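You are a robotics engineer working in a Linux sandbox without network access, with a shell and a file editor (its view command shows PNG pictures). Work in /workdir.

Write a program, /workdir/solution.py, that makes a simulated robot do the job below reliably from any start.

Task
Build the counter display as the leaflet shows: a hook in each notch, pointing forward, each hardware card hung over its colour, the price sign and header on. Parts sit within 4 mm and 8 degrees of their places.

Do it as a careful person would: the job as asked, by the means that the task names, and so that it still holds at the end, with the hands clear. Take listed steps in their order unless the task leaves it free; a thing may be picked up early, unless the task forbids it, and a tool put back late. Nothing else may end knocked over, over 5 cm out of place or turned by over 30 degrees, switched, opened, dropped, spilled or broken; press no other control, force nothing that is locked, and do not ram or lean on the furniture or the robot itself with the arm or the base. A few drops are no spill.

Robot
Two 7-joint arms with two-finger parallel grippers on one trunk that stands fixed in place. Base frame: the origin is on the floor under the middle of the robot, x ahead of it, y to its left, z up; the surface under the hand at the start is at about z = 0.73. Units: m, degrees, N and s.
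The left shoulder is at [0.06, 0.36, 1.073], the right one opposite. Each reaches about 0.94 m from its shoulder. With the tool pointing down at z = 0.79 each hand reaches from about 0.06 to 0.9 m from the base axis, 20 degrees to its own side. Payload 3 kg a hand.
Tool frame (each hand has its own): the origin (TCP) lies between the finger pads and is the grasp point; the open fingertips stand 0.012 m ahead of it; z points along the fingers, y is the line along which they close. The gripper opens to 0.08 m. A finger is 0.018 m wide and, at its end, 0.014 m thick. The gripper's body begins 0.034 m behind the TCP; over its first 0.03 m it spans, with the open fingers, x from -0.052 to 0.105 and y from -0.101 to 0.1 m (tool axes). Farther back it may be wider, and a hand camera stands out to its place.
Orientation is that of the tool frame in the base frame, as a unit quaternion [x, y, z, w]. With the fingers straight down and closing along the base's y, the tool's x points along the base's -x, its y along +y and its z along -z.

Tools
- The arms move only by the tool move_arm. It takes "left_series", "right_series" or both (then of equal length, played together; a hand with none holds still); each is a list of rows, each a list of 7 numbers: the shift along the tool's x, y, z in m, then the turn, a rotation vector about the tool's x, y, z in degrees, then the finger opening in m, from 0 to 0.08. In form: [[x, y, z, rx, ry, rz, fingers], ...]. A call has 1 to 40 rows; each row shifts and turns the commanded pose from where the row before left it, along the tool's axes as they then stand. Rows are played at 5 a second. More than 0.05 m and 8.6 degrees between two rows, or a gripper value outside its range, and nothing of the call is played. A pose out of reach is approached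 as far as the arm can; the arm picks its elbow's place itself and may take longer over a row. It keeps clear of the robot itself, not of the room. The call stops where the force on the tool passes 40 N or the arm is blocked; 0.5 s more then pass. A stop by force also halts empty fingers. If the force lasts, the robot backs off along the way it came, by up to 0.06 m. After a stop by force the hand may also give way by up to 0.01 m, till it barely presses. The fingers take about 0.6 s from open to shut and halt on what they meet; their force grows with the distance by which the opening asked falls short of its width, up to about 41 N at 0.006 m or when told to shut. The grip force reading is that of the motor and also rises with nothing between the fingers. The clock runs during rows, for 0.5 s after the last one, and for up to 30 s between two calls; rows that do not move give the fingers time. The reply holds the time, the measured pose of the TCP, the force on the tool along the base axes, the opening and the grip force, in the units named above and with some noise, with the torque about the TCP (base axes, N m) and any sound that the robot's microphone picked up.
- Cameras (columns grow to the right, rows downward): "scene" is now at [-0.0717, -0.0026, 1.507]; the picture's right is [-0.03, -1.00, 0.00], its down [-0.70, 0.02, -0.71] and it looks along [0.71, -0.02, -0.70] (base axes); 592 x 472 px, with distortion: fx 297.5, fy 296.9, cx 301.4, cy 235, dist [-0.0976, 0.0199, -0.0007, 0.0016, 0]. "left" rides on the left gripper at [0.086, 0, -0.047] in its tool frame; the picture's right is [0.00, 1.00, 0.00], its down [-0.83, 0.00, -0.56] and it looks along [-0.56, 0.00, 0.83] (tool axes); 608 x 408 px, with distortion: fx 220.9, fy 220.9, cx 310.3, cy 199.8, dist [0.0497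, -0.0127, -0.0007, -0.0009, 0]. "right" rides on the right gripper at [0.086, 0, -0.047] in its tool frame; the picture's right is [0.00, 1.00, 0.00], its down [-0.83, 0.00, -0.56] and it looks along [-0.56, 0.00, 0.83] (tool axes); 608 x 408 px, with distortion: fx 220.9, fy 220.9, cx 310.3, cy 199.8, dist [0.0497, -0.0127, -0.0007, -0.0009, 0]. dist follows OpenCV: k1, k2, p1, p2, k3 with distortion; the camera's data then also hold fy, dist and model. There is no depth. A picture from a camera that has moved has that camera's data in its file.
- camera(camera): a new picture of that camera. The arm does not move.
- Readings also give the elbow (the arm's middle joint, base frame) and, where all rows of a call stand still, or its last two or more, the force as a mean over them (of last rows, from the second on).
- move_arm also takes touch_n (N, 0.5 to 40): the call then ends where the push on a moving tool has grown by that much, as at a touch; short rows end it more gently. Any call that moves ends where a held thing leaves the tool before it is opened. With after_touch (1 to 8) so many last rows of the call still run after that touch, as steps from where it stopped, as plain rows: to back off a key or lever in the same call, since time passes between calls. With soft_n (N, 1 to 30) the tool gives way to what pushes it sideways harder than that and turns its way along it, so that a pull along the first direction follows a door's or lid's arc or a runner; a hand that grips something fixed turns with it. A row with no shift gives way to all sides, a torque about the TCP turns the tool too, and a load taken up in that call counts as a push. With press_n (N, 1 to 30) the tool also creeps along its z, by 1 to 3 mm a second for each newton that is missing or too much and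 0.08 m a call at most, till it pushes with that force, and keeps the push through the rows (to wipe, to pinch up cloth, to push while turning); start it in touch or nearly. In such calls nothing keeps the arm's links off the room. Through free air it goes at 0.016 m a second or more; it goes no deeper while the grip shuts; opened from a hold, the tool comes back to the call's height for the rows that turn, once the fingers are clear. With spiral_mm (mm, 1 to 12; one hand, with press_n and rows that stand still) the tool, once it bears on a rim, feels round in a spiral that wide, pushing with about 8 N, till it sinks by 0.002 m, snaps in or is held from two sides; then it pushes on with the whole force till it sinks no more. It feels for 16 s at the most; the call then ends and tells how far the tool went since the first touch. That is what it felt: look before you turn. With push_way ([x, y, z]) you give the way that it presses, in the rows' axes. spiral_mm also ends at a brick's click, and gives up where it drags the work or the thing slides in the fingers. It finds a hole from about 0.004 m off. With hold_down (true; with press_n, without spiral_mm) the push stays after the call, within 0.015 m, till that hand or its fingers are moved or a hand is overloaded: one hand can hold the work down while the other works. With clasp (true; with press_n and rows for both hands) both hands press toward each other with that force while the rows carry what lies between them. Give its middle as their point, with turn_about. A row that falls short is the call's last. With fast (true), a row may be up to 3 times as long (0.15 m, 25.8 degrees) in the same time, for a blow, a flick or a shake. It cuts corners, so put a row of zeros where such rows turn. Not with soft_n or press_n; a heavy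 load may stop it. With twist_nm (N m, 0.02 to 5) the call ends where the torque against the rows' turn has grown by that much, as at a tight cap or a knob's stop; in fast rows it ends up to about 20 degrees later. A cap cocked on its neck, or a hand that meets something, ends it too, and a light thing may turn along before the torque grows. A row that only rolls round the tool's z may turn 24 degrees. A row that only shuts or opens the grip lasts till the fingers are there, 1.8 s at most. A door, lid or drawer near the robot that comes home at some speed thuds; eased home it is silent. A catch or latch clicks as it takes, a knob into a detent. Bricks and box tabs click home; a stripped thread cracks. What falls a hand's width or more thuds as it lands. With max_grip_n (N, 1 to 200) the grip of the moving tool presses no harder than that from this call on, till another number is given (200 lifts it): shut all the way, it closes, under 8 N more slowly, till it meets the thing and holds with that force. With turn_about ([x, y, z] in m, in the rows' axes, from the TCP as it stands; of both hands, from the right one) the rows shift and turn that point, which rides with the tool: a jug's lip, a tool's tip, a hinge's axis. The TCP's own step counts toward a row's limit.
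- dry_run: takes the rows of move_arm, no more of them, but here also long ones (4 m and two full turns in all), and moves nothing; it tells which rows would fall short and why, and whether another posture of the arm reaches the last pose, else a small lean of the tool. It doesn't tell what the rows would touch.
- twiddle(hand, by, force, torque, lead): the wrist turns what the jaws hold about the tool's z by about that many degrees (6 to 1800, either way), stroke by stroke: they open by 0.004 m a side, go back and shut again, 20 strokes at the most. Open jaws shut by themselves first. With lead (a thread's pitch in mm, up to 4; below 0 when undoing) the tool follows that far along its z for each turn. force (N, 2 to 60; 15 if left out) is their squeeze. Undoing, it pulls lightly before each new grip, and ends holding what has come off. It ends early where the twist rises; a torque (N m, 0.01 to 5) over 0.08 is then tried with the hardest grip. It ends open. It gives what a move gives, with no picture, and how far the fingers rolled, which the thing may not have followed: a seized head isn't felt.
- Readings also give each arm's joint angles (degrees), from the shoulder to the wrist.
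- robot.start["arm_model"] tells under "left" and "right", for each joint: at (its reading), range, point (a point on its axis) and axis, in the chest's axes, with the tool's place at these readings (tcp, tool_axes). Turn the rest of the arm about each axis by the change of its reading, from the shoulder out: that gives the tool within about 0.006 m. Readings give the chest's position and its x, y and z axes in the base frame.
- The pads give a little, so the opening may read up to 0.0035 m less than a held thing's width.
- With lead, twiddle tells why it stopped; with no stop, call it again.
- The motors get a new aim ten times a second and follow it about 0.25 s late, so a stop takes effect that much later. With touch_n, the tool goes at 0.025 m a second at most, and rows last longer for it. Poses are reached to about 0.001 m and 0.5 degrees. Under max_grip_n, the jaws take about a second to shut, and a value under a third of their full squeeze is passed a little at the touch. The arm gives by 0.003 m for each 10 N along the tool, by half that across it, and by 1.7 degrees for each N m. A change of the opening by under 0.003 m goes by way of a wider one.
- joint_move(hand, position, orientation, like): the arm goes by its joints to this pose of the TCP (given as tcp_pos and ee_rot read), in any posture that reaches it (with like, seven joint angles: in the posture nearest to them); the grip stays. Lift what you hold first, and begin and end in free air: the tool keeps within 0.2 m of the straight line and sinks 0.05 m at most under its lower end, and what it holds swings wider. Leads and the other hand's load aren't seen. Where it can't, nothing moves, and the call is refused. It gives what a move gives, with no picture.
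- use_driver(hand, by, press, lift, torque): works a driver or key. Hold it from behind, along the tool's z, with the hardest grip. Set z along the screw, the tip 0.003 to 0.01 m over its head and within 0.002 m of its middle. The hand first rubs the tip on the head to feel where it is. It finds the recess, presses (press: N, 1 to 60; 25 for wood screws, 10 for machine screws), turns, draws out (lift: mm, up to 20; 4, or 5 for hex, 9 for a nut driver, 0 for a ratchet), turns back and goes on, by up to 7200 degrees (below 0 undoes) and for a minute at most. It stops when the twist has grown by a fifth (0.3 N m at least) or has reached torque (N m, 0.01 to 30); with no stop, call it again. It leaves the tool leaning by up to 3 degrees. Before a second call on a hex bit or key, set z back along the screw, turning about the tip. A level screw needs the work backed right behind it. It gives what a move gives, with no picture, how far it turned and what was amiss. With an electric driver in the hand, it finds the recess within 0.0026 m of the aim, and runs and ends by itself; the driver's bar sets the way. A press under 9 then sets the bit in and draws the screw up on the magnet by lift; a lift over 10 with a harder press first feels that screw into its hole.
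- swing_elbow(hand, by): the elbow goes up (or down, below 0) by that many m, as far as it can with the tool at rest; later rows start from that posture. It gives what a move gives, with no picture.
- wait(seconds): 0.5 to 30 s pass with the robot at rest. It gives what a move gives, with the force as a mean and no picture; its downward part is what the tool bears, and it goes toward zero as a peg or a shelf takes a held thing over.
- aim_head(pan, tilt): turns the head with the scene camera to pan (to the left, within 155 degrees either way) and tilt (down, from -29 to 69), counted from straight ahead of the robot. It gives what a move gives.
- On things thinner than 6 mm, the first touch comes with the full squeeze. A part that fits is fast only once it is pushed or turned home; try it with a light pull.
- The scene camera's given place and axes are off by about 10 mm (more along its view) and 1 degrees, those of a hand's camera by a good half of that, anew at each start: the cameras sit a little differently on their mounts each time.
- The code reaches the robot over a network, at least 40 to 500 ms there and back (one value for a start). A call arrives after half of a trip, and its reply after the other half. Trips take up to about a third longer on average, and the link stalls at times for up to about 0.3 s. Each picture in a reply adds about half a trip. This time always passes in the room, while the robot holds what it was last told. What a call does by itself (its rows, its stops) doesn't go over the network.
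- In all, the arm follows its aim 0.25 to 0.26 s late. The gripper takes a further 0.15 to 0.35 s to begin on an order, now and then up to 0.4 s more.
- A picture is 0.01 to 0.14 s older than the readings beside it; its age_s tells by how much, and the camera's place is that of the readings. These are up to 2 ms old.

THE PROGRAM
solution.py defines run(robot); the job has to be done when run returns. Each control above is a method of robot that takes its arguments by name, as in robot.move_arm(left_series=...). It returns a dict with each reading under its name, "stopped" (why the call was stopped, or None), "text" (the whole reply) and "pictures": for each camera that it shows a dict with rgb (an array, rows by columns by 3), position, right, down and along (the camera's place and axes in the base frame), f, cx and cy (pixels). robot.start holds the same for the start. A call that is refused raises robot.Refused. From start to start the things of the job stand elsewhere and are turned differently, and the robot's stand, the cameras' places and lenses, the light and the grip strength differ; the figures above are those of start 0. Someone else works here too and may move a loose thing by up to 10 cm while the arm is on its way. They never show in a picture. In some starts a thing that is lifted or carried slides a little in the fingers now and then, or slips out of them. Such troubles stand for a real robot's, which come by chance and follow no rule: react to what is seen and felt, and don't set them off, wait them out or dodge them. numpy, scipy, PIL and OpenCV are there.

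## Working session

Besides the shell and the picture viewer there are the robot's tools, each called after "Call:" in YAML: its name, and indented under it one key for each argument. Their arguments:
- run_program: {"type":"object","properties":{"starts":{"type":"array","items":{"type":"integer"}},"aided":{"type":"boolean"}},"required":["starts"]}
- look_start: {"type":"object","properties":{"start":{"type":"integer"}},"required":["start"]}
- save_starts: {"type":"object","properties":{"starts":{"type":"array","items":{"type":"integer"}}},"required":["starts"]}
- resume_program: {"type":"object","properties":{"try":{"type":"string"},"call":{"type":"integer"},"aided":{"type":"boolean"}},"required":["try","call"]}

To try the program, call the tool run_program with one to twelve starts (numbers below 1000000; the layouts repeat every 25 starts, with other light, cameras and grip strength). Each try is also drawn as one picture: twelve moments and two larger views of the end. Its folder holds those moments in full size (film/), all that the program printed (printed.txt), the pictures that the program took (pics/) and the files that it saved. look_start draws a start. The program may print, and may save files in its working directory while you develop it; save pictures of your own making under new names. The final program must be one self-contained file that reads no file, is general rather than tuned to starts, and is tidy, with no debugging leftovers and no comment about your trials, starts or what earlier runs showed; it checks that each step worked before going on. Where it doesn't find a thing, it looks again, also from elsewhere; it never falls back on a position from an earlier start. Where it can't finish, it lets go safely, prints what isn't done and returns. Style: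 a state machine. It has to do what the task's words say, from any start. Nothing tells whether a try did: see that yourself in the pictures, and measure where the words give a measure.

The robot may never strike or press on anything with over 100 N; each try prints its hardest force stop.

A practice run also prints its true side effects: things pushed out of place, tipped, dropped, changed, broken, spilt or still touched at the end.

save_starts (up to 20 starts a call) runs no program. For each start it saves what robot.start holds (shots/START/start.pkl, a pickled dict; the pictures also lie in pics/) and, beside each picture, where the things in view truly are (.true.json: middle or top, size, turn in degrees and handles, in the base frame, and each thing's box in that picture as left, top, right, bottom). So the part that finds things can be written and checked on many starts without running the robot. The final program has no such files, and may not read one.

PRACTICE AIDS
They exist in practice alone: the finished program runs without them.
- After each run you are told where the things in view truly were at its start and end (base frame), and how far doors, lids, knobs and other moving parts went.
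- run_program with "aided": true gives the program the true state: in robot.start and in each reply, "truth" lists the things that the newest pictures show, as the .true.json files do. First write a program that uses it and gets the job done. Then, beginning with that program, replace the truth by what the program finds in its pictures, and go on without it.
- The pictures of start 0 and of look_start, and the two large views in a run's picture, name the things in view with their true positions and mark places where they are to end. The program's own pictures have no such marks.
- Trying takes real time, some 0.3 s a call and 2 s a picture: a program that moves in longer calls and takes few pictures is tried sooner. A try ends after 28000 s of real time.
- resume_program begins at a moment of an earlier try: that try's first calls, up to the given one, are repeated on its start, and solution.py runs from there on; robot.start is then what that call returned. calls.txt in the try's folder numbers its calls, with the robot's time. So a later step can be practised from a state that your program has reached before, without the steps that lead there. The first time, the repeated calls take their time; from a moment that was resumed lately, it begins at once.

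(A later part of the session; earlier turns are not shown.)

```bash
cd /workdir && cat src/j_build.py
```

```text
# ---------------------------------------------------------------- the job

State = enum.Enum("State", "SURVEY SEARCH CHOOSE DRAG APPROACH GRIP LIFT ROUTE CARRY WATCH ALIGN INSERT TRUE_UP "
                           "SET_DOWN RELEASE VERIFY RECOVER INSPECT FINISH DONE")

MOST_SETBACKS, MOST_TROUBLES, MOST_SEARCHES, MOST_ROUTES = 24, 40, 4, 6
NUDGES = np.array([(0, 0), (0, 0), (1, 0), (-1, 0), (0, 1), (0, -1), (2, 0), (-2, 0), (1, 1), (-1, -1), (1, -1), (-1, 1)]) * 1.2


class Builder:
    """The state machine. Each state is a method that does one step, checks it and names the next state."""

    def __init__(self, robot):
        self.world = World()
        self.rig = Rig(robot, self.world)
        self.eyes, self.strategy = Eyes(self.rig), Strategy(self.rig)
        self.plan = self.leg = self.way_out = None
        self.surveys = self.searches = self.troubles = self.routes = self.nudges = 0
        self.inspected = False

    def run(self, state=State.SURVEY):
        while state is not State.DONE:
            try:
                state = getattr(self, state.name.lower())()
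            except Trouble as trouble:
                print(f"{state.name.lower()}: {trouble}")
                self.troubles += 1
                state = State.DONE if state is State.FINISH else State.RECOVER if self.troubles < MOST_TROUBLES else State.FINISH
        undone = [place.name for place in self.world.places if not place.part]
        print("Not done: " + ", ".join(undone) if undone else "The display is built.")

    @property
    def arm(self):
        return self.leg.arm

    @property
    def part(self):
        return self.leg.part

    @property
    def place(self):
        return self.leg.destination.place

    def survey(self):
        for arm in self.rig.arms:
            arm.park()
        self.surveys += 1
        look = self.eyes.first_survey if self.world.leaflet.pose is None else self.eyes.survey
        look(scatter=0.05 * (self.surveys > 1))
        return State.CHOOSE

    def search(self):
        """Seek the lost parts: first round where they were last seen, then all over the table."""
        self.searches += 1
        lost = [part for part in self.world.parts if part.pose is None and part.last_seen is not None and not part.missing]
        if self.searches > 1 or not lost:
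            return State.SURVEY
        self.eyes.look_around(apply(lost[0].last_seen, lost[0].shape.middle))
        return State.CHOOSE

    def choose(self):
        self.leg = None
        lost = [part for part in self.world.parts if part.pose is None and not part.missing]
        if lost and self.searches < MOST_SEARCHES:
            return State.SEARCH
        for part in lost:
            part.missing = True
        self.searches = self.routes = self.nudges = 0
        empty = [place for place in self.world.places if not place.part]
        due = next((place for place in empty if place.kind is empty[0].kind and place.setbacks < MOST_SETBACKS), None)
        if due is None:
            return State.FINISH if self.inspected else State.INSPECT
        self.inspected = False
        errand = self.strategy.errand(due)
        if errand:
            due.setbacks += 1
            self.plan, self.leg = errand
            return State.APPROACH
        self.leg = self.strategy.last_resort(due)
        for part in self.world.parts:
            part.misses = part.misses[-2:]
        due.setbacks += MOST_SETBACKS // (6 if self.leg else 2)
        return State.DRAG if self.leg else State.SURVEY

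    def drag(self):
        """Press the shut fingertips on the part, draw it toward the robot, and see where it has got to."""
        arm, part, way = self.arm, self.part, self.leg.destination.way[0] * (1, 1, 0)
        arm.other.park()
        arm.fingers(0)
        arm.travel(self.leg.postures[0])
        over = part.pose @ self.leg.grip.poses[0]
        if arm.feel(over, force=2) or arm.feel(moved(over, -0.025 * Z), step=0.0013, force=2):
            arm.glide(moved(arm.aim, way), step=0.002, press_n=3, push_way=(-arm.pose[2, :3]).tolist())
            part.pose = moved(part.pose, way)
        arm.feel(moved(arm.pose, 0.02 * Z), force=10)
        arm.withdraw(STANDOFF)
        self.eyes.look_around(part.middle)
        return State.CHOOSE

    def missed(self, why):
        self.part.misses.append(self.leg.grip.takes[0])
        return Trouble(f"the {self.part.name} {why}")

    def approach(self):
        """Bring the open hand up to the part, and see that the part is where it was thought to be."""
        arm, part, grip, expected = self.arm, self.part, self.leg.grip, self.part.pose
        arm.other.park()
        postures, costs = arm.reach(site_of(self.world, part).paths(grip.takes), self.world.obstacles(part))
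        arm.fingers(grip.spans[0] + 2 * FINGER_SPARE)
        way = arm.route(postures[0, 0]) if np.isfinite(costs[0]) else None
        if way is None:
            raise self.missed("is out of reach")
        arm.follow(way)
        self.eyes.glance(arm)
        self.eyes.locate(part, busy=arm)
        if part.pose is None or not within(part.miss(expected), 0.0035, 6):
            self.world.take_stock()
            return State.CHOOSE
        arm.other.park()
        if arm.feel(part.pose @ grip.takes[0] @ shift(z=-0.028)):
            raise self.missed("is not free to be taken")
        self.eyes.shoot(arm).play = 0.1
        if not self.eyes.confirm(part, least=-0.6) or not within(part.miss(expected), 0.005, 9):
            raise self.missed("is not where it was")
        return State.GRIP

    def grip(self):
        arm, part, grip = self.arm, self.part, self.leg.grip
        target = part.pose @ grip.takes[0]
        if arm.feel(target @ shift(z=-0.004)) or arm.feel(target, step=0.0013, force=3):
            if (inv(target) @ arm.pose)[2, 3] < -0.003:
                raise self.missed("is not free to be taken")
            arm.glide(arm.pose @ shift(z=-0.0004))
        else:
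            arm.settle(target, 0.0005)
        arm.fingers(0)
        width, straight, askew = arm.width, grip.widths[0], grip.spans[0]
        if not max(straight - 0.0037, 0.4 * straight) < width < askew + 0.002:
            arm.fingers(max(askew, width) + 2 * FINGER_SPARE)
            raise self.missed(f"is not in the fingers as it should be: they stand at {1000 * width:.1f} mm")
        self.way_out = site_of(self.world, part).way
        self.world.vacate(part)
        tool = between(grip.poses[0], grip.takes[0], np.clip((width - straight) / (askew - straight + 1e-6), 0, 1))
        arm.hold(part, grip.but(widths=np.maximum(grip.widths, width)), tool @ shift(z=(inv(target) @ arm.pose)[2, 3]))
        return State.LIFT

    def lift(self):
        start = self.arm.pose
        if self.arm.feel(*[moved(start, offset) for offset in self.way_out], force=10):
            self.arm.feel(start)
            self.arm.release()
            raise self.missed("is caught on something")
        self.eyes.check_hold(self.arm)
        return State.ROUTE

    def route(self):
        """See where the part can go as it now sits in the fingers; after many attempts, any free spot will do."""
        self.routes += 1
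        planner = self.strategy.planner(self.part)
        errand = first_of([functools.partial(planner.onward, self.leg.destination), self.plan] * (self.routes <= MOST_ROUTES)
                          + [planner.anywhere] * (self.routes <= MOST_ROUTES + 3))
        if not errand:
            self.let_go(self.arm)
            raise Trouble(f"there is nowhere to bring the {self.part.name}")
        self.leg = errand[1]
        return State.CARRY

    def carry(self):
        self.arm.other.park()
        self.arm.travel(self.leg.postures[-1])
        if not within(self.eyes.check_hold(self.arm), 0.003, 5):
            return State.ROUTE
        return State.WATCH if self.place else State.SET_DOWN

    def watch(self):
        """Let the other hand look on while the part goes in."""
        arm, site = self.arm, self.leg.destination
        room = sum((arm.links(q) + arm.hand().carried(T) for q, T in zip(self.leg.postures, site.paths(arm.grip.poses)[0])), Boxes())
        self.eyes.watch(arm, site, room)
        return State.ALIGN if within(self.eyes.check_hold(arm, self.place), 0.003, 5) else State.ROUTE

    def tool_for(self, offset):
        """The tool's pose with the held part at this offset from its seat, and nudged as it is to be by now."""
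        nudge = NUDGES[self.nudges % len(NUDGES)] @ np.diag(self.place.play)[self.place.play > 0]
        return self.part.nearest(self.world.seat(self.place) @ pose(offset + nudge)) @ self.arm.grip.poses[0]

    def back_out(self, way):
        """Draw the part out of its place along what is left of this way."""
        depth = np.linalg.norm(self.arm.pose[:3, 3] - self.tool_for(0)[:3, 3])
        self.arm.feel(*[self.tool_for(offset) for offset in way if np.linalg.norm(offset) > depth], force=15)

    def align(self):
        """Line the part up with its place by sight, just before it would touch."""
        arm, mouth = self.arm, self.place.way[-2]
        if not arm.feel(self.tool_for(mouth)):
            arm.settle(self.tool_for(mouth))
            if within(self.eyes.check_hold(arm, self.place), 0.003, 5):
                arm.settle(self.tool_for(mouth))
                return State.INSERT
        self.back_out(self.place.way)
        return State.ROUTE

    def insert(self):
        """Feel the part in, and see that it is in; if it meets a rim, try a little to the side."""
        arm, place = self.arm, self.place
        way = (*place.way[-3::-1], Z * (place.drop or -0.007))
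        arm.feel(*[self.tool_for(offset) for offset in way], step=0.0015, force=place.force)
        if gap(arm.pose, self.tool_for(Z * place.drop))[0] < 0.0045:
            self.eyes.check_hold(arm, place)
            if place.kind is CARD:
                arm.feel(self.tool_for(Z * place.drop), step=0.0015, force=place.force)
            if within(self.part.miss(self.world.seat(place) @ shift(z=place.drop)), 0.0045, 7):
                return State.TRUE_UP if place.kind in (CROSSBAR, HEADER) else State.RELEASE
        self.back_out(place.way[:-1])
        self.nudges += 1
        if self.nudges >= len(NUDGES):
            raise self.missed("does not go into its place")
        return State.ALIGN

    def true_up(self):
        """Rock the posts back and upright again: with their feet at the front of the sockets, the cards cannot lean them."""
        arm, back = self.arm, self.world.plinth[:3, 0]
        upright = moved(arm.pose, back * (back @ (apply(self.world.plinth @ self.place.home, self.part.shape.middle) - self.part.middle)))
        arm.feel(moved(upright, 0.0055 * back + 0.001 * Z), step=0.0008, force=4)
        arm.glide(moved(upright, 0.0005 * back), step=0.0015)
        return State.RELEASE

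    def set_down(self):
        target = self.leg.destination.pose @ self.arm.grip.poses[0]
        if not self.arm.feel(moved(target, 0.005 * Z), force=3):
            self.arm.feel(moved(target, -0.015 * Z), step=0.0013, force=2.5)
        return State.RELEASE

    def release(self):
        self.arm.release()
        if self.arm.withdraw(STANDOFF):
            raise Trouble("the hand has met something as it drew back")
        return State.VERIFY

    def verify(self):
        """See that the part has come to rest where it should."""
        part, place, let_go = self.part, self.place, self.part.pose
        self.eyes.glance(self.arm)
        if place:
            part.pose = part.nearest(self.world.rest(place))
            self.eyes.gauge(place, {})
        self.eyes.locate(part, let_go)
        if part.pose is None:
            raise Trouble(f"the {part.name} is not where it was let go")
        if place:
            place.tries += 1
            well = self.eyes.sits_well(part, place, place.tries < 3)
            if not well:
                self.eyes.look_at_part(part)
                well = self.eyes.sits_well(part, place, place.tries < 3)
            if well:
                place.fill(part)
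            else:
                print(f"the {part.name} sits badly and is taken again")
        return State.CHOOSE

    def recover(self):
        """Get the hands free, with any part set down, and have a fresh look."""
        leg = self.leg
        if leg and leg.arm.load:
            if self.place:
                self.back_out(self.place.way)
            leg.arm.feel(moved(leg.arm.pose, 0.02 * Z))
            self.routes = max(self.routes, MOST_ROUTES)
            return State.ROUTE
        self.leg = None
        if self.world.leaflet.pose is None:
            return State.SURVEY
        if leg and not leg.arm.parked_now():
            leg.arm.withdraw(0.05)
            if leg.part.pose is not None:
                self.eyes.look_around(leg.part.middle)
        return State.CHOOSE

    def let_go(self, arm):
        """Lower the held part till it touches, and open the fingers."""
        part = arm.load
        arm.feel(moved(arm.pose, Z * (TABLE_HEIGHT - apply(part.pose, part.shape.corners)[:, 2].min())), force=3)
        arm.release()
        self.world.lose(part)

    def inspect(self):
        """Look the finished display over."""
        self.eyes.views = []
        for side in (1, 1, -1, -1):
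            self.eyes.look_at(apply(self.world.board, [(0.04, side * y, z) for y in (0.03, 0.1, 0.15) for z in (0.05, 0.13, 0.19)]), 0.22)
        self.eyes.update([place.part for place in self.world.places if place.part])
        for place in self.world.places:
            if place.part and place.kind is CARD and not self.eyes.sits_well(place.part, place, strictly=False):
                place.part = None
        self.inspected = True
        return State.CHOOSE

    def finish(self):
        for arm in self.rig.arms:
            if arm.load:
                self.let_go(arm)
                arm.withdraw(STANDOFF)
        for arm in self.rig.arms:
            arm.park()
        return State.DONE


def run(robot):
    Builder(robot).run()
```

```bash
cd /workdir && cat src/f_z_find.py src/e_view.py
```

```text
# ---------------------------------------------------------------- finding the plinth and the parts

SLIDES = np.array([shift(x, 0, z) @ turn(Y, degrees) for x, z in itertools.product(np.arange(-0.02, 0.021, 0.0025), repeat=2)
                   for degrees in (0, -4, 4, -9, 9, -16, 16, -25, 25, -40, 40)])


def find_patches(view, level):
    """The board's pose and the pixels of the plinth's colour patches, if three or more of them are in view."""
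    blobs = []
    for colour, y in PATCHES.items():
        mask = (view.costs[colour] == view.least_costs) & (view.least_costs < -16)
        _, _, stats, centres = cv2.connectedComponentsWithStats(np.uint8(mask).reshape(view.rgb.shape[:2]))
        for area, centre in zip(stats[1:, 4], centres[1:]):
            if area >= 6:
                spot, right, down = view.on_level(centre + np.eye(3, 2, -1), level)
                if 3e-4 < area * np.linalg.norm(np.cross(right - spot, down - spot)) < 1.8e-3:
                    blobs.append((colour, np.array([PATCH_X, y, PLINTH_TOP + 1]) / 1000, spot, centre))
    best = None
    for (first, home, spot, _), (second, other_home, other_spot, _) in itertools.combinations(blobs, 2):
        if first is second:
            continue
        row = (other_spot - spot) / (other_home - home)[1]
        if abs(np.linalg.norm(row) - 1) > 0.2 or angle(row, Y) > 45:
            continue
        found = {}
        for colour, own_home, own_spot, centre in blobs:
            miss = np.linalg.norm(spot + row * (own_home - home)[1] - own_spot)
            if miss < found.get(colour, (0.008,))[0]:
                found[colour] = (miss, own_home, centre)
        merit = len(found) - 30 * sum(miss for miss, _, _ in found.values())
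        if len(found) >= 3 and (best is None or merit > best[0]):
            board = frame((spot + other_spot) / 2, Z, np.cross(row, Z)) @ pose(-(home + other_home) / 2)
            best = (merit, board, [(own_home, centre) for _, own_home, centre in found.values()])
    return best and best[1:]


def align_patches(board, sightings):
    """Fit the board's pose and the lenses to the middles of the patches; sightings: (view, point, pixel)."""
    lenses = list(dict.fromkeys(view.lens for view, _, _ in sightings))
    corrections = [lens.correction for lens in lenses]
    spreads = np.concatenate([spread_of(50, (0.001, 0.001, 5))] + [spread_of(12, 1)] * len(lenses))

    def misses(state):
        changes = twist((state * spreads).reshape(-1, 6))
        for lens, correction, change in zip(lenses, corrections, changes[1:]):
            lens.correction = correction @ change
        return np.concatenate([view.project(apply(board @ changes[0], point))[0] - pixel
                               for view, point, pixel in sightings] + [0.3 * state])

    state = least_squares(misses, np.zeros(len(spreads)), loss="soft_l1", f_scale=0.5).x
    misses(state)
    return board @ twist((state * spreads)[:6])


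class Sight:
    """What a view shows where a part is not: the cost of each pixel's colour, and the distance behind it."""

    def __init__(self, view, others):
        self.view = view
        depth, paints = view.render(others + view.blockers)
        height, width = view.rgb.shape[:2]
        kernel, pixels = np.ones((3, 3)), np.arange(height * width)
        self.depth, *paints = [a.repeat(2, 0).repeat(2, 1)[:height, :width].ravel()
                               for a in (depth + 0.006, paints, cv2.erode(paints, kernel), cv2.dilate(paints, kernel))]
        self.costs = np.min([np.where(paint == Paint.ANY, view.least_costs + 12, view.costs[paint, pixels])
                             for paint in paints], axis=0).astype(np.int16)

    def gains(self, local, paints):
        """How much better these paints explain the pixels at points in the camera's frame, and which are in sight."""
        u, v, inside = self.view.lens.project(*local)
        pixels = np.where(inside, np.int32(v + 0.5) * self.view.lens.width + np.int32(u + 0.5), 0)
        return (self.costs[pixels] - self.view.costs[paints, pixels]) / np.float32(16), \
            inside & ((local ** 2).sum(0) < self.depth[pixels] ** 2)

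    def exposed(self, shape, T):
        """Indices of the skin points that the shape turns to the camera and does not hide itself."""
        eye = apply(inv(T), self.view.eye)
        facing = np.flatnonzero(((eye - shape.skin) * shape.normals).sum(1) > 0)
        facing = facing[self.view.project(apply(T, shape.skin[facing]))[1]]
        return facing[~shape.opaque.grown(-1e-4).hide(shape.skin[facing], eye)] if len(shape.opaque) > 1 else facing

    def score(self, shape, poses, exposed, most):
        """For each pose, the gain summed over the pixels that the shape covers, and their number."""
        which = exposed[:most]
        points, normals = np.float32(shape.skin[which]), np.float32(shape.normals[which])
        relative = np.float32(inv(self.view.camera) @ poses)
        local = (relative[:, :3, :3] @ points.T + relative[:, :3, 3:]).transpose(1, 0, 2)
        gains, seen = self.gains(local, shape.paints[which])
        facing = np.maximum(inv(relative)[:, :3, 3] @ normals.T - (normals * points).sum(1), 0)
        areas = seen * facing / np.maximum(local[2], 0.04) ** 3
        size = shape.area * self.view.lens.focus.prod() * len(exposed) / max(len(which), 1)
        return (areas * gains).sum(1) * size, areas.sum(1) * size


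class Finder:
    """Searches some views for one part: by its colours first, then by its edges."""

    def __init__(self, world, part, views):
        self.world, self.part, self.shape = world, part, part.shape
        self.others, self.obstacles = world.drawn(part), world.obstacles(part, world.leaflet)
        self.sights = [Sight(view, self.others) for view in views]
        self.random = np.random.default_rng(len(views))
        self.paint = np.bincount(self.shape.paints)[1:].argmax() + 1
        self.core = self.shape.skin[self.shape.paints == self.paint]

    def best_sights(self, T, count=5):
        """The sights that show most of the part at this pose, each with the skin points that it may show."""
        sights = [(sight, sight.exposed(self.shape, T)) for sight in self.sights]
        areas = np.array([sight.score(self.shape, T[None], exposed, 100)[1][0] for sight, exposed in sights])
        return [sights[k] for k in np.argsort(-areas)[:count] if areas[k] > 0]

    def loosely(self, T, mm, along_itself=0.0):
        """A guess whose ends may be off by about so many mm, and that may slide by a share of its size."""
        size = 1000 * (self.shape.high - self.shape.low)
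        radii = np.sqrt((size ** 2).sum() - size ** 2) / 2
        return Guess(self.shape, T, spread_of(mm + along_itself * size, np.minimum(np.degrees(1.5 * mm / radii), 15)),
                     T @ pose(self.core.mean(0)))

    def rate(self, poses, sights, most):
        """The gain at each pose, less a toll for sinking into the ground."""
        gain, area = np.sum([sight.score(self.shape, poses, exposed, most) for sight, exposed in sights], axis=0)
        return gain - 500 * area.mean() * np.maximum(self.world.sunk(self.shape, poses) - 0.001, 0)

    def climb(self, guess, sights, rounds):
        """Raise the gain by sampling round the guess, ever more closely."""
        middle, scatter = np.zeros(6), np.eye(6)
        for stage in range(rounds):
            trials = middle + self.random.standard_normal((120, 6)) @ np.linalg.cholesky(scatter).T
            trials[0] = middle
            poses = guess.changed(trials * guess.spread)
            best = trials[np.argsort(-self.rate(poses, sights, 60 + 40 * stage))[:14]]
            steps, middle = best - middle, best.mean(0)
            scatter = 0.15 * scatter + 0.5 * np.cov(best.T) + 0.3 * steps.T @ steps / len(best) + 1e-4 * np.eye(6)
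        return guess.changed(middle * guess.spread)

    def gain(self, T, sights):
        return np.sum([sight.score(self.shape, T[None], sight.exposed(self.shape, T), 2000) for sight, _ in sights],
                      axis=0)[:, 0]

    def seeds(self, count):
        """Rough poses from all over the table, the likeliest first."""
        step = 0.005
        low, high = np.array([-0.23, -0.62, -0.008]), np.array([0.28, 0.62, 0.03 + np.ptp(self.shape.corners, axis=0).max()])
        high[2] = min(high[2], 0.22)
        size = np.int32((high - low) / step)
        cells = apply(np.float32(self.world.board @ pose(low)), step * np.indices(size, np.float32).reshape(3, -1).T)
        total, weight = np.zeros(len(cells), np.float32), np.full(len(cells), 8, np.float32)
        for sight in self.sights:
            local = np.ascontiguousarray(apply(np.float32(inv(sight.view.camera)), cells).T)
            gains, seen = sight.gains(local, self.paint)
            nearness = seen / np.maximum(local[2], 0.2) ** 2
            total += gains * nearness
            weight += nearness
        field = total / weight
        warm = np.flatnonzero(field > 0)
        field[warm[self.world.leaflet.solid.distance(cells[warm]) < 0.02]] = 0
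        hot = np.flatnonzero(field > max(0.8, 0.3 * field.max()))
        hot = hot[self.obstacles.distance(cells[hot]) > -0.001]
        if not len(hot):
            return []
        trials, rests = 40000, np.array(self.part.kind.rests)
        leans = self.random.standard_normal((trials, 3)) * (1, 1, 0) * self.random.choice((0, 0, 0.15, 0.6), (trials, 1))
        R = Rotation.from_rotvec(leans) * Rotation.from_rotvec(self.random.uniform(0, 2 * np.pi, (trials, 1)) * Z)
        poses = np.tile(np.eye(4), (trials, 1, 1))
        poses[:, :3, :3] = R.as_matrix() @ rests[self.random.integers(len(rests), size=trials), :3, :3]
        poses[:, :3, 3] = (cells[self.random.choice(hot, trials)]
                           - np.einsum("nij,nj->ni", poses[:, :3, :3], self.random.choice(self.core, trials)))
        poses[:, 2, 3] += np.maximum(self.world.sunk(self.shape, poses), 0)
        on_board = np.float32(inv(self.world.board) @ poses)
        points = on_board[:, :3, :3] @ np.float32(self.core[:40].T) + on_board[:, :3, 3:]
        index = np.int32((points - np.float32(low[:, None])) / step + 0.5).transpose(1, 0, 2)
        inside = ((index >= 0) & (index < size[:, None, None])).all(0)
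        merit = np.where(inside, field[np.ravel_multi_index(index, size, mode="clip")], -2).mean(1)
        merit -= 0.5 * np.linalg.norm(leans, axis=1) + 40 * np.maximum(points[:, 2].min(1) - 0.02, 0)
        middles = poses[:, :3, :3] @ self.core.mean(0) + poses[:, :3, 3]
        seeds = []
        while len(seeds) < count and merit.max() > 0:
            best = merit.argmax()
            seeds.append(poses[best])
            merit[np.linalg.norm(middles - middles[best], axis=1) < 0.025] = -np.inf
        return seeds

    def variants(self, T):
        """Other poses in which the part might look much the same."""
        centre, size = self.core.mean(0), np.ptp(self.core, axis=0)
        found = [T]
        for R in Rotation.create_group("O").as_matrix():
            other = T @ pose(centre, R) @ pose(-centre)
            if (np.abs(np.abs(R) @ size - size).max() < 0.01
                    and all(gap(other @ twin, known)[1] > 1 for known in found for twin in self.part.kind.twins)):
                found.append(other)
        return found[1:]

    def polish(self, guess, sights):
        adjust([guess], [sight.view for sight, _ in sights], self.others)
        guess.gain, guess.area = self.gain(guess.pose, sights)
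        guess.merit = guess.gain + 12 * (guess.edge_support - 0.15 * guess.edge_length)
        guess.merit += guess.area * (0.3 * guess.pose[2, 2] - 300 * max(self.world.sunk(self.shape, guess.pose[None])[0] - 0.003, 0))
        return guess

    def supported(self, T, play):
        """Whether the part would touch something at this pose without being inside it; a rod may pass through it."""
        gaps = [self.shape.solid.gaps(T[None], boxes, 0.05)[0]
                for boxes in (self.obstacles, self.obstacles.only(self.obstacles.paints != Paint.STEEL))]
        return gaps[0] < play and gaps[1] > -play

    def trust(self, guess):
        """Above 0 for a fit that may be believed, above 1 for one beyond doubt."""
        if not guess or not guess.area:
            return -1.0
        share = (guess.edge_support - 10) / max(guess.edge_length, 1)
        return min(guess.gain / guess.area - 0.5, (share - (0.27 if self.part.colour else 0.36)) / 0.16)

    def spun(self, T, sights, count):
        """The best of all the ways in which a hook may lie with its saddle at the same spot."""
        turns = np.array([turn(Z, degrees) for degrees in range(0, 360, 4)])
        pitches = np.array([turn(axis, degrees) for axis, degrees in ((Y, 0), (Y, 12), (Y, -12), (Y, 26), (X, 25), (X, -25))])
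        R = (turns[:, None, None] @ pitches[:, None] @ HOOK.rests).reshape(-1, 4, 4)[:, :3, :3]
        centre = self.core.mean(0)
        poses = np.tile(np.eye(4), (len(R), 1, 1))
        poses[:, :3, :3], poses[:, :3, 3] = R, apply(T, centre) - R @ centre
        poses[:, 2, 3] += np.clip(self.world.sunk(self.shape, poses), -0.004, 0.004)
        gain = self.rate(poses, [(sight, np.arange(len(self.shape.skin))) for sight, _ in sights], 250)
        found = []
        for T in poses[np.argsort(-gain)[:200]]:
            if len(found) < count and all(gap(T, other)[1] > 20 for other in found):
                found.append(T)
        return found

    def straightened(self, T):
        """The pose turned about its middle till the part lies level."""
        up = max((rest[2, :3] for twin in self.part.kind.twins for rest in self.part.kind.rests @ twin), key=T[2, :3].dot)
        middle = apply(T, self.core.mean(0))
        return pose(middle, Rotation.align_vectors([Z], [T[:3, :3] @ up])[0].as_matrix()) @ pose(-middle) @ T

    def lowered(self, T):
        """The pose moved up or down a little, to where the part would come to rest."""
        poses = np.array([moved(T, Z * rise) for rise in np.arange(-0.016, 0.008, 0.001)])
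        gaps = self.shape.solid.gaps(poses, self.obstacles, 0.001)
        return poses[(gaps > min(gaps.max(), 0) - 5e-4).argmax()]

    def improve(self, best, starts, sights):
        return max([best] + [self.polish(self.loosely(T, 4), sights) for T in starts], key=lambda guess: guess.merit)

    def fit(self, T, sights):
        """The best fit near a pose, with the part turned in any way."""
        best, fits = self.polish(self.loosely(T, 4), sights), []
        for T in [T] + (self.spun(T, sights, 8) if self.part.kind is HOOK else self.variants(T)):
            own = [(sight, sight.exposed(self.shape, T)) for sight, _ in sights]
            T = self.climb(self.loosely(T, 2, 0.01), own, 5)
            fits.append((self.rate(T[None], own, 2000)[0], T))
        fits.sort(key=lambda fit: -fit[0])
        best = self.improve(best, [T for _, T in fits[:4]], sights)
        best = self.improve(best, [self.lowered(self.straightened(T)) for T in (best.pose, *[T for _, T in fits[:2]])], sights)
< truncated lines 257-366 >
...gb) + 6) @ np.float32([[1 / 3, 1, 0.5], [1 / 3, -1, 0.5], [1 / 3, 0, -1]])


def colour_model(paint):
    """Middle of a paint's colours and the matrix that scales their scatter to one."""
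    if paint is Paint.ANY:
        return np.float32([4.3, 0, 0.2]), np.diag(np.float32([1.2, 3, 2.5]))
    dull, bright = colour_features(PALETTE[paint])
    middle, span = (dull + bright) / 2, (bright - dull) / 2
    vivid = 1 + np.linalg.norm(middle[1:])
    scatter = np.diag([0.25, 0.04 * vivid, 0.06 * vivid]) ** 2 + np.outer(span, span)
    return middle, np.linalg.cholesky(np.linalg.inv(scatter)).astype(np.float32)


MIDDLES, SCALES = map(np.array, zip(*map(colour_model, (Paint.ANY, *PALETTE))))


def likeness(features, paint, middle):
    """The density of a paint's colours, scattered round this middle, at each pixel."""
    squares = np.square(SCALES[paint].T @ (features - middle).reshape(-1, 3).T).sum(0)
    return SCALES[paint].diagonal().prod() * (1 + squares / 5) ** -4


def glare(features, board, reach):
    """The board's colour from place to place, evened out over `reach` pixels, where the light makes it shine."""
    usual, samples, board = MIDDLES[Paint.BOARD], features[4::8, 4::8], np.float32(board[2::4, 2::4, None])
    weights = board
    for _ in range(3):
        blurred = cv2.GaussianBlur(np.dstack([weights * samples, weights]), (0, 0), reach / 8)
        field = (blurred[..., :3] + 0.01 * usual) / (blurred[..., 3:] + 0.01)
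        weights = board / (1 + np.square((samples - field) @ SCALES[Paint.BOARD] / 2).sum(2, keepdims=True)) ** 2
    return cv2.resize(np.where(field[..., :1] > usual[0], field, usual), features.shape[1::-1])


def given_pose(picture):
    axes = np.column_stack([picture["right"], picture["down"], picture["along"]])
    return pose(picture["position"], Rotation.from_matrix(axes).as_matrix())


class Lens:
    """A camera; `correction` tells how it truly sits, relative to the place that its pictures give."""

    def __init__(self, picture):
        self.height, self.width = picture["rgb"].shape[:2]
        self.focus = np.array([picture["f"], picture.get("fy", picture["f"])])
        self.centre = np.array([picture["cx"], picture["cy"]])
        self.dist = np.array(picture.get("dist", np.zeros(5)), float)
        self.correction, self.balance = np.eye(4), np.zeros(3, np.float32)
        pixels = np.stack(np.meshgrid(np.arange(0, self.width, 2), np.arange(0, self.height, 2)), -1) + 0.5
        self.grid = np.ascontiguousarray(self.rays(pixels).T.reshape(3, *pixels.shape[:2]), np.float32)

    def rays(self, pixels):
        matrix = np.array([[self.focus[0], 0, self.centre[0]], [0, self.focus[1], self.centre[1]], [0, 0, 1]])
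        flat = cv2.undistortPoints(np.asarray(pixels, float).reshape(-1, 1, 2), matrix, self.dist)[:, 0]
        return unit(np.c_[flat, np.ones(len(flat))])

    def project(self, x, y, z):
        """Columns and rows of points in the camera's frame, and which of them fall inside the picture."""
        k1, k2, p1, p2, k3 = self.dist.tolist()
        (fx, fy), (cx, cy) = self.focus.tolist(), self.centre.tolist()
        depth = np.maximum(z, 1e-3)
        x, y = x / depth, y / depth
        r2 = np.minimum(x * x + y * y, 3.5)
        radial = 1 + r2 * (k1 + r2 * (k2 + r2 * k3)) + 2 * (p1 * y + p2 * x)
        u, v = (x * radial + p2 * r2) * fx + cx, (y * radial + p1 * r2) * fy + cy
        return u, v, (z > 0.015) & (u > 2) & (v > 2) & (u < self.width - 3) & (v < self.height - 3)


class View:
    """One picture; `blockers` are the parts of the robot that it may show, `play` scales how far its pose may be off."""

    def __init__(self, picture, lens, blockers):
        self.rgb = np.ascontiguousarray(picture["rgb"][..., :3])
        self.given, self.lens, self.blockers, self.play = given_pose(picture), lens, blockers, 1.0
        self.tone = cv2.GaussianBlur((np.float32(self.rgb) / 255) ** 1.6, (0, 0), 0.5)
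        self.costs = self.least_costs = None

    @property
    def camera(self):
        return self.given @ self.lens.correction

    @property
    def eye(self):
        return self.camera[:3, 3]

    def project(self, points):
        """Pixels of points in the base frame, and which of them fall inside the picture."""
        C = self.camera
        u, v, inside = self.lens.project(*np.moveaxis((points - C[:3, 3]) @ C[:3, :3], -1, 0))
        return np.stack([u, v], -1), inside

    def on_level(self, pixels, z):
        rays = self.lens.rays(pixels) @ self.camera[:3, :3].T
        return self.eye + rays * ((z - self.eye[2]) / np.minimum(rays[:, 2], -1e-3))[:, None]

    def weigh_colours(self, known):
        """Find how badly each paint explains each pixel; what is known to be in view sets the white balance."""
        features = colour_features(self.rgb)
        depth, paints = self.render(known + self.blockers)
        plain = np.isin(paints, (Paint.BOARD, Paint.TABLE, Paint.TEAL))
        if plain.sum() > 1500:
            self.lens.balance = np.median(features[::2, ::2][plain] - MIDDLES[paints[plain]], axis=0)
        features -= self.lens.balance
        density = np.array([likeness(features, paint, MIDDLES[paint]) for paint in range(len(MIDDLES))])
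        board = paints == Paint.BOARD
        if board.sum() > 1500:
            shining = glare(features, board, 0.03 * self.lens.focus[0] / np.median(depth[board]))
            density[Paint.BOARD] = np.maximum(density[Paint.BOARD], likeness(features, Paint.BOARD, shining))
        self.costs = np.int8(-16 * np.log(0.05 + density / density.mean(0)))
        self.costs[Paint.ANY] = 0
        self.least_costs = self.costs.min(0)
        self.costs = np.vstack([self.costs, self.least_costs])
        streak = np.linalg.norm(colour_features(self.rgb) - colour_features(cv2.medianBlur(self.rgb, 11)), axis=2)
        streak = cv2.GaussianBlur(np.minimum(streak / 0.25, 1), (0, 0), 0.8).ravel()
        self.costs[Paint.STEEL] = np.minimum(self.costs[Paint.STEEL], self.least_costs + 30 - 90 * streak)

    def seen_edges(self, shape, T, others):
        """Which points on the edges of a placed shape this view shows."""
        points, tangents = self.edges(shape, T)
        shown = np.flatnonzero(self.project(points)[1] & (np.abs((tangents * unit(points - self.eye)).sum(1)) < 0.95))
        if len(shown):
            reach = np.linalg.norm(others.halves, axis=1) + np.linalg.norm(shape.high - shape.low) / 2
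            sight = along(self.eye, apply(T, shape.middle), 0.03)
            others = others.only(np.linalg.norm(others.poses[:, None, :3, 3] - sight, axis=2).min(1) < reach + 0.015)
            shown = shown[~(shape.opaque.carried(T).grown(-1e-4) + others).hide(points[shown], self.eye)]
        return shown

    def edges(self, shape, T, which=slice(None)):
        """Points on the edges of a placed shape, those of rods on their rims as seen from here, and their tangents."""
        points, tangents = apply(T, shape.points[which]), shape.tangents[which] @ T[:3, :3].T
        return points + unit(cross(tangents, points - self.eye)) * shape.radii[which, None], tangents

    def match(self, points, tangents, reach):
        """Search across each projected edge for a step in colour, up to `reach` pixels away; close by, pixels count less.

        Gives the step's offset (pixels), its clarity (0 to 1), the offset's slopes with the point's place,
        and the edge's scale (pixels to the metre)."""
        zoom = np.maximum(NEAR / ((points - self.eye) @ self.camera[:3, 2]), 1)[:, None, None]
        pixels = self.project(points[:, None] + 1e-5 * np.eye(4, 3, -1))[0]
        pixels, slopes = pixels[:, 0], (pixels[:, 1:] - pixels[:, :1]) / 1e-5 / zoom
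        way = np.einsum("nji,nj->ni", slopes, tangents)
        scale, way = np.linalg.norm(way, axis=1), unit(way)
        normal = np.c_[-way[:, 1], way[:, 0]]
        steps = np.arange(-np.ceil(2 * reach) - 3, np.ceil(2 * reach) + 4) / 2
        profile = 0
        for side in (-1, 0, 1):
            at = np.float32(pixels[:, None] + zoom * (side * way[:, None] + steps[:, None] * normal[:, None]))
            profile = profile + cv2.remap(self.tone, at, None, cv2.INTER_CUBIC, borderMode=cv2.BORDER_REPLICATE) / 3
        change = profile[:, 2:] - profile[:, :-2]
        contrast = np.linalg.norm(change / (np.abs(profile[:, 1:-1]) + 0.015) ** 0.7, axis=2)[:, 1:-1]
        change = np.linalg.norm(change, axis=2)
        left, mid, right = change[:, :-2], change[:, 1:-1], change[:, 2:]
        steps = steps[2:-2]
        contrast *= (mid >= left) & (mid > right)
        best = (np.arange(len(points)), (contrast * np.exp(-(steps / reach) ** 2)).argmax(1))
        left, mid, right, contrast = left[best], mid[best], right[best], contrast[best]
        offset = steps[best[1]] + 0.25 * np.clip((right - left) / np.maximum(2 * mid - left - right, 1e-9), -1, 1)
        return offset, contrast ** 2 / (contrast ** 2 + 0.13 ** 2), np.einsum("ni,nji->nj", normal, slopes), scale

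    def render(self, boxes):
        """Distance and paint of the nearest box at every second pixel."""
        C = self.camera
        size = np.array(self.lens.grid.shape[1:])
        depth, paints = np.full(size, np.inf, np.float32), np.zeros(size, np.uint8)
        corners = boxes.corners()
        pixels = self.project(corners)[0][..., ::-1] / 2
        ahead = (corners - C[:3, 3]) @ C[:3, 2] > 0.01
        pad = 2 + 0.03 * np.ptp(pixels, axis=1).max(1, keepdims=True)
        whole = ~ahead.all(1, keepdims=True)
        lows = np.clip(np.where(whole, 0, pixels.min(1) - pad), 0, size).astype(int)
        highs = np.clip(np.where(whole, size, pixels.max(1) + pad), 0, size).astype(int)
        for k in np.flatnonzero(ahead.any(1) & (lows < highs).all(1)):
            window = np.s_[lows[k, 0]:highs[k, 0], lows[k, 1]:highs[k, 1]]
            seen_from = (inv(boxes.poses[k]) @ C).astype(np.float32)
            pace = 1 / (np.tensordot(seen_from[:3, :3], self.lens.grid[(slice(None), *window)], 1) + np.float32(1e-12))
            middle, span = -seen_from[:3, 3, None, None] * pace, np.abs(pace) * np.float32(boxes.halves[k, :, None, None])
            enter, leave = (middle - span).max(0), (middle + span).min(0)
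            hit = (enter < leave) & (enter > 0) & (enter < depth[window])
            depth[window][hit], paints[window][hit] = enter[hit], boxes.paints[k]
        return depth, paints


def twist_slopes(T, points, slopes):
    """How measures with these slopes at the points change as a twist of the frame T carries the points along."""
    slopes = slopes @ T[:3, :3]
    return np.c_[slopes, cross(apply(inv(T), points), slopes)]


class Guess:
    """A shape's pose that may be off by a twist of the frame `anchor` of about the size `spread`."""

    def __init__(self, shape, T, spread, anchor=None):
        self.shape, self.first, self.spread = shape, T, spread
        self.anchor = pose(apply(T, shape.middle)) if anchor is None else anchor
        self.change, self.covariance = np.zeros(6), np.diag(spread ** 2)
        self.edge_length = self.edge_support = 0.0

    def changed(self, change):
        return self.anchor @ twist(change) @ inv(self.anchor) @ self.first

    @property
    def pose(self):
        return self.changed(self.change)

    def doubt(self, points):
        """The greatest uncertainty (m) in the place of any of these points of the shape."""
        slopes = twist_slopes(self.anchor, np.repeat(apply(self.pose, points), 3, 0), np.tile(np.eye(3), (len(points), 1)))
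        return float(np.sqrt(((slopes @ self.covariance) * slopes).sum(1).reshape(-1, 3).sum(1).max()))


def pinched(shape, T, tool, grip, mm):
    """A guess at a shape that may have slid between the pads of a tool by about so many mm; a firm grip keeps it square."""
    if not grip.firm[0]:
        return Guess(shape, T, spread_of((mm, 0.4, mm), (0.6, 1.5 * mm, 0.6)), tool)
    square, askew = grip.takes[0], 0.1 + 250 * grip.widths[0] ** 2
    slide = twist(untwist(inv(T @ square) @ tool) * (1, 0, 1, 0, 1, 0))
    return Guess(shape, tool @ inv(square @ slide), spread_of((mm, 0.1, mm), (askew, 1.5 * mm, askew)), tool)


def adjust(guesses, views, others, reaches=(3, 2, 2, 1.5, 1.2), lenses=()):
    """Fit the guesses, and how the named lenses sit, to the edges in the views.

    Each view may be slightly off as well; gives copies of them that are set right."""
    spreads = np.array([guess.spread for guess in guesses] + [spread_of(20, 2)] * len(lenses)
                       + [spread_of(0.4, 0.05) * view.play for view in views])
    state = np.zeros_like(spreads)
    state[:len(guesses)] = [guess.change for guess in guesses]
    drifting = [copy.copy(view) for view in views]
    corrections = [lens.correction for lens in lenses]
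    shown = {}
    for stage, reach in enumerate(reaches):
        H = np.diag(spreads.ravel() ** -2)
        pull = -H @ state.ravel()
        for k, guess in enumerate(guesses):
            T = guess.pose
            guess.edge_length = guess.edge_support = 0.0
            around = sum((other.shape.shown.carried(other.pose) for other in guesses if other is not guess), others)
            for n, view in enumerate(drifting):
                if stage in (0, len(reaches) // 2):
                    shown[k, n] = view.seen_edges(guess.shape, T, around.grown(-4e-4) + view.blockers)
                if not len(shown[k, n]):
                    continue
                points, tangents = view.edges(guess.shape, T, shown[k, n])
                offset, clarity, slopes, scale = view.match(points, tangents, reach)
                length = scale * guess.shape.spacing
                guess.edge_length += length.sum()
                guess.edge_support += length @ (clarity * np.exp(-(offset / 0.9) ** 2))
                weights = 1.6 * np.minimum(length, 4) * clarity / (1 + (offset / (0.3 * reach)) ** 2)
                A = np.zeros((len(points), *state.shape))
                A[:, k] = twist_slopes(guess.anchor @ twist(guess.change), points, slopes)
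                A[:, n - len(views)] = -twist_slopes(view.camera, points, slopes)
                if view.lens in lenses:
                    A[:, len(guesses) + lenses.index(view.lens)] = A[:, n - len(views)]
                A = A.reshape(len(points), -1)
                H += A.T @ (A * weights[:, None])
                pull += A.T @ (weights * offset)
        covariance = np.linalg.inv(H)
        state += (covariance @ pull).reshape(-1, 6)
        for k, guess in enumerate(guesses):
            guess.change, guess.covariance = state[k].copy(), covariance[6 * k:6 * k + 6, 6 * k:6 * k + 6]
        for lens, correction, change in zip(lenses, corrections, state[len(guesses):]):
            lens.correction = correction @ twist(change)
        for view, original, change in zip(drifting, views, state[-len(views):]):
            view.given = original.given @ twist(change)
    return drifting
```

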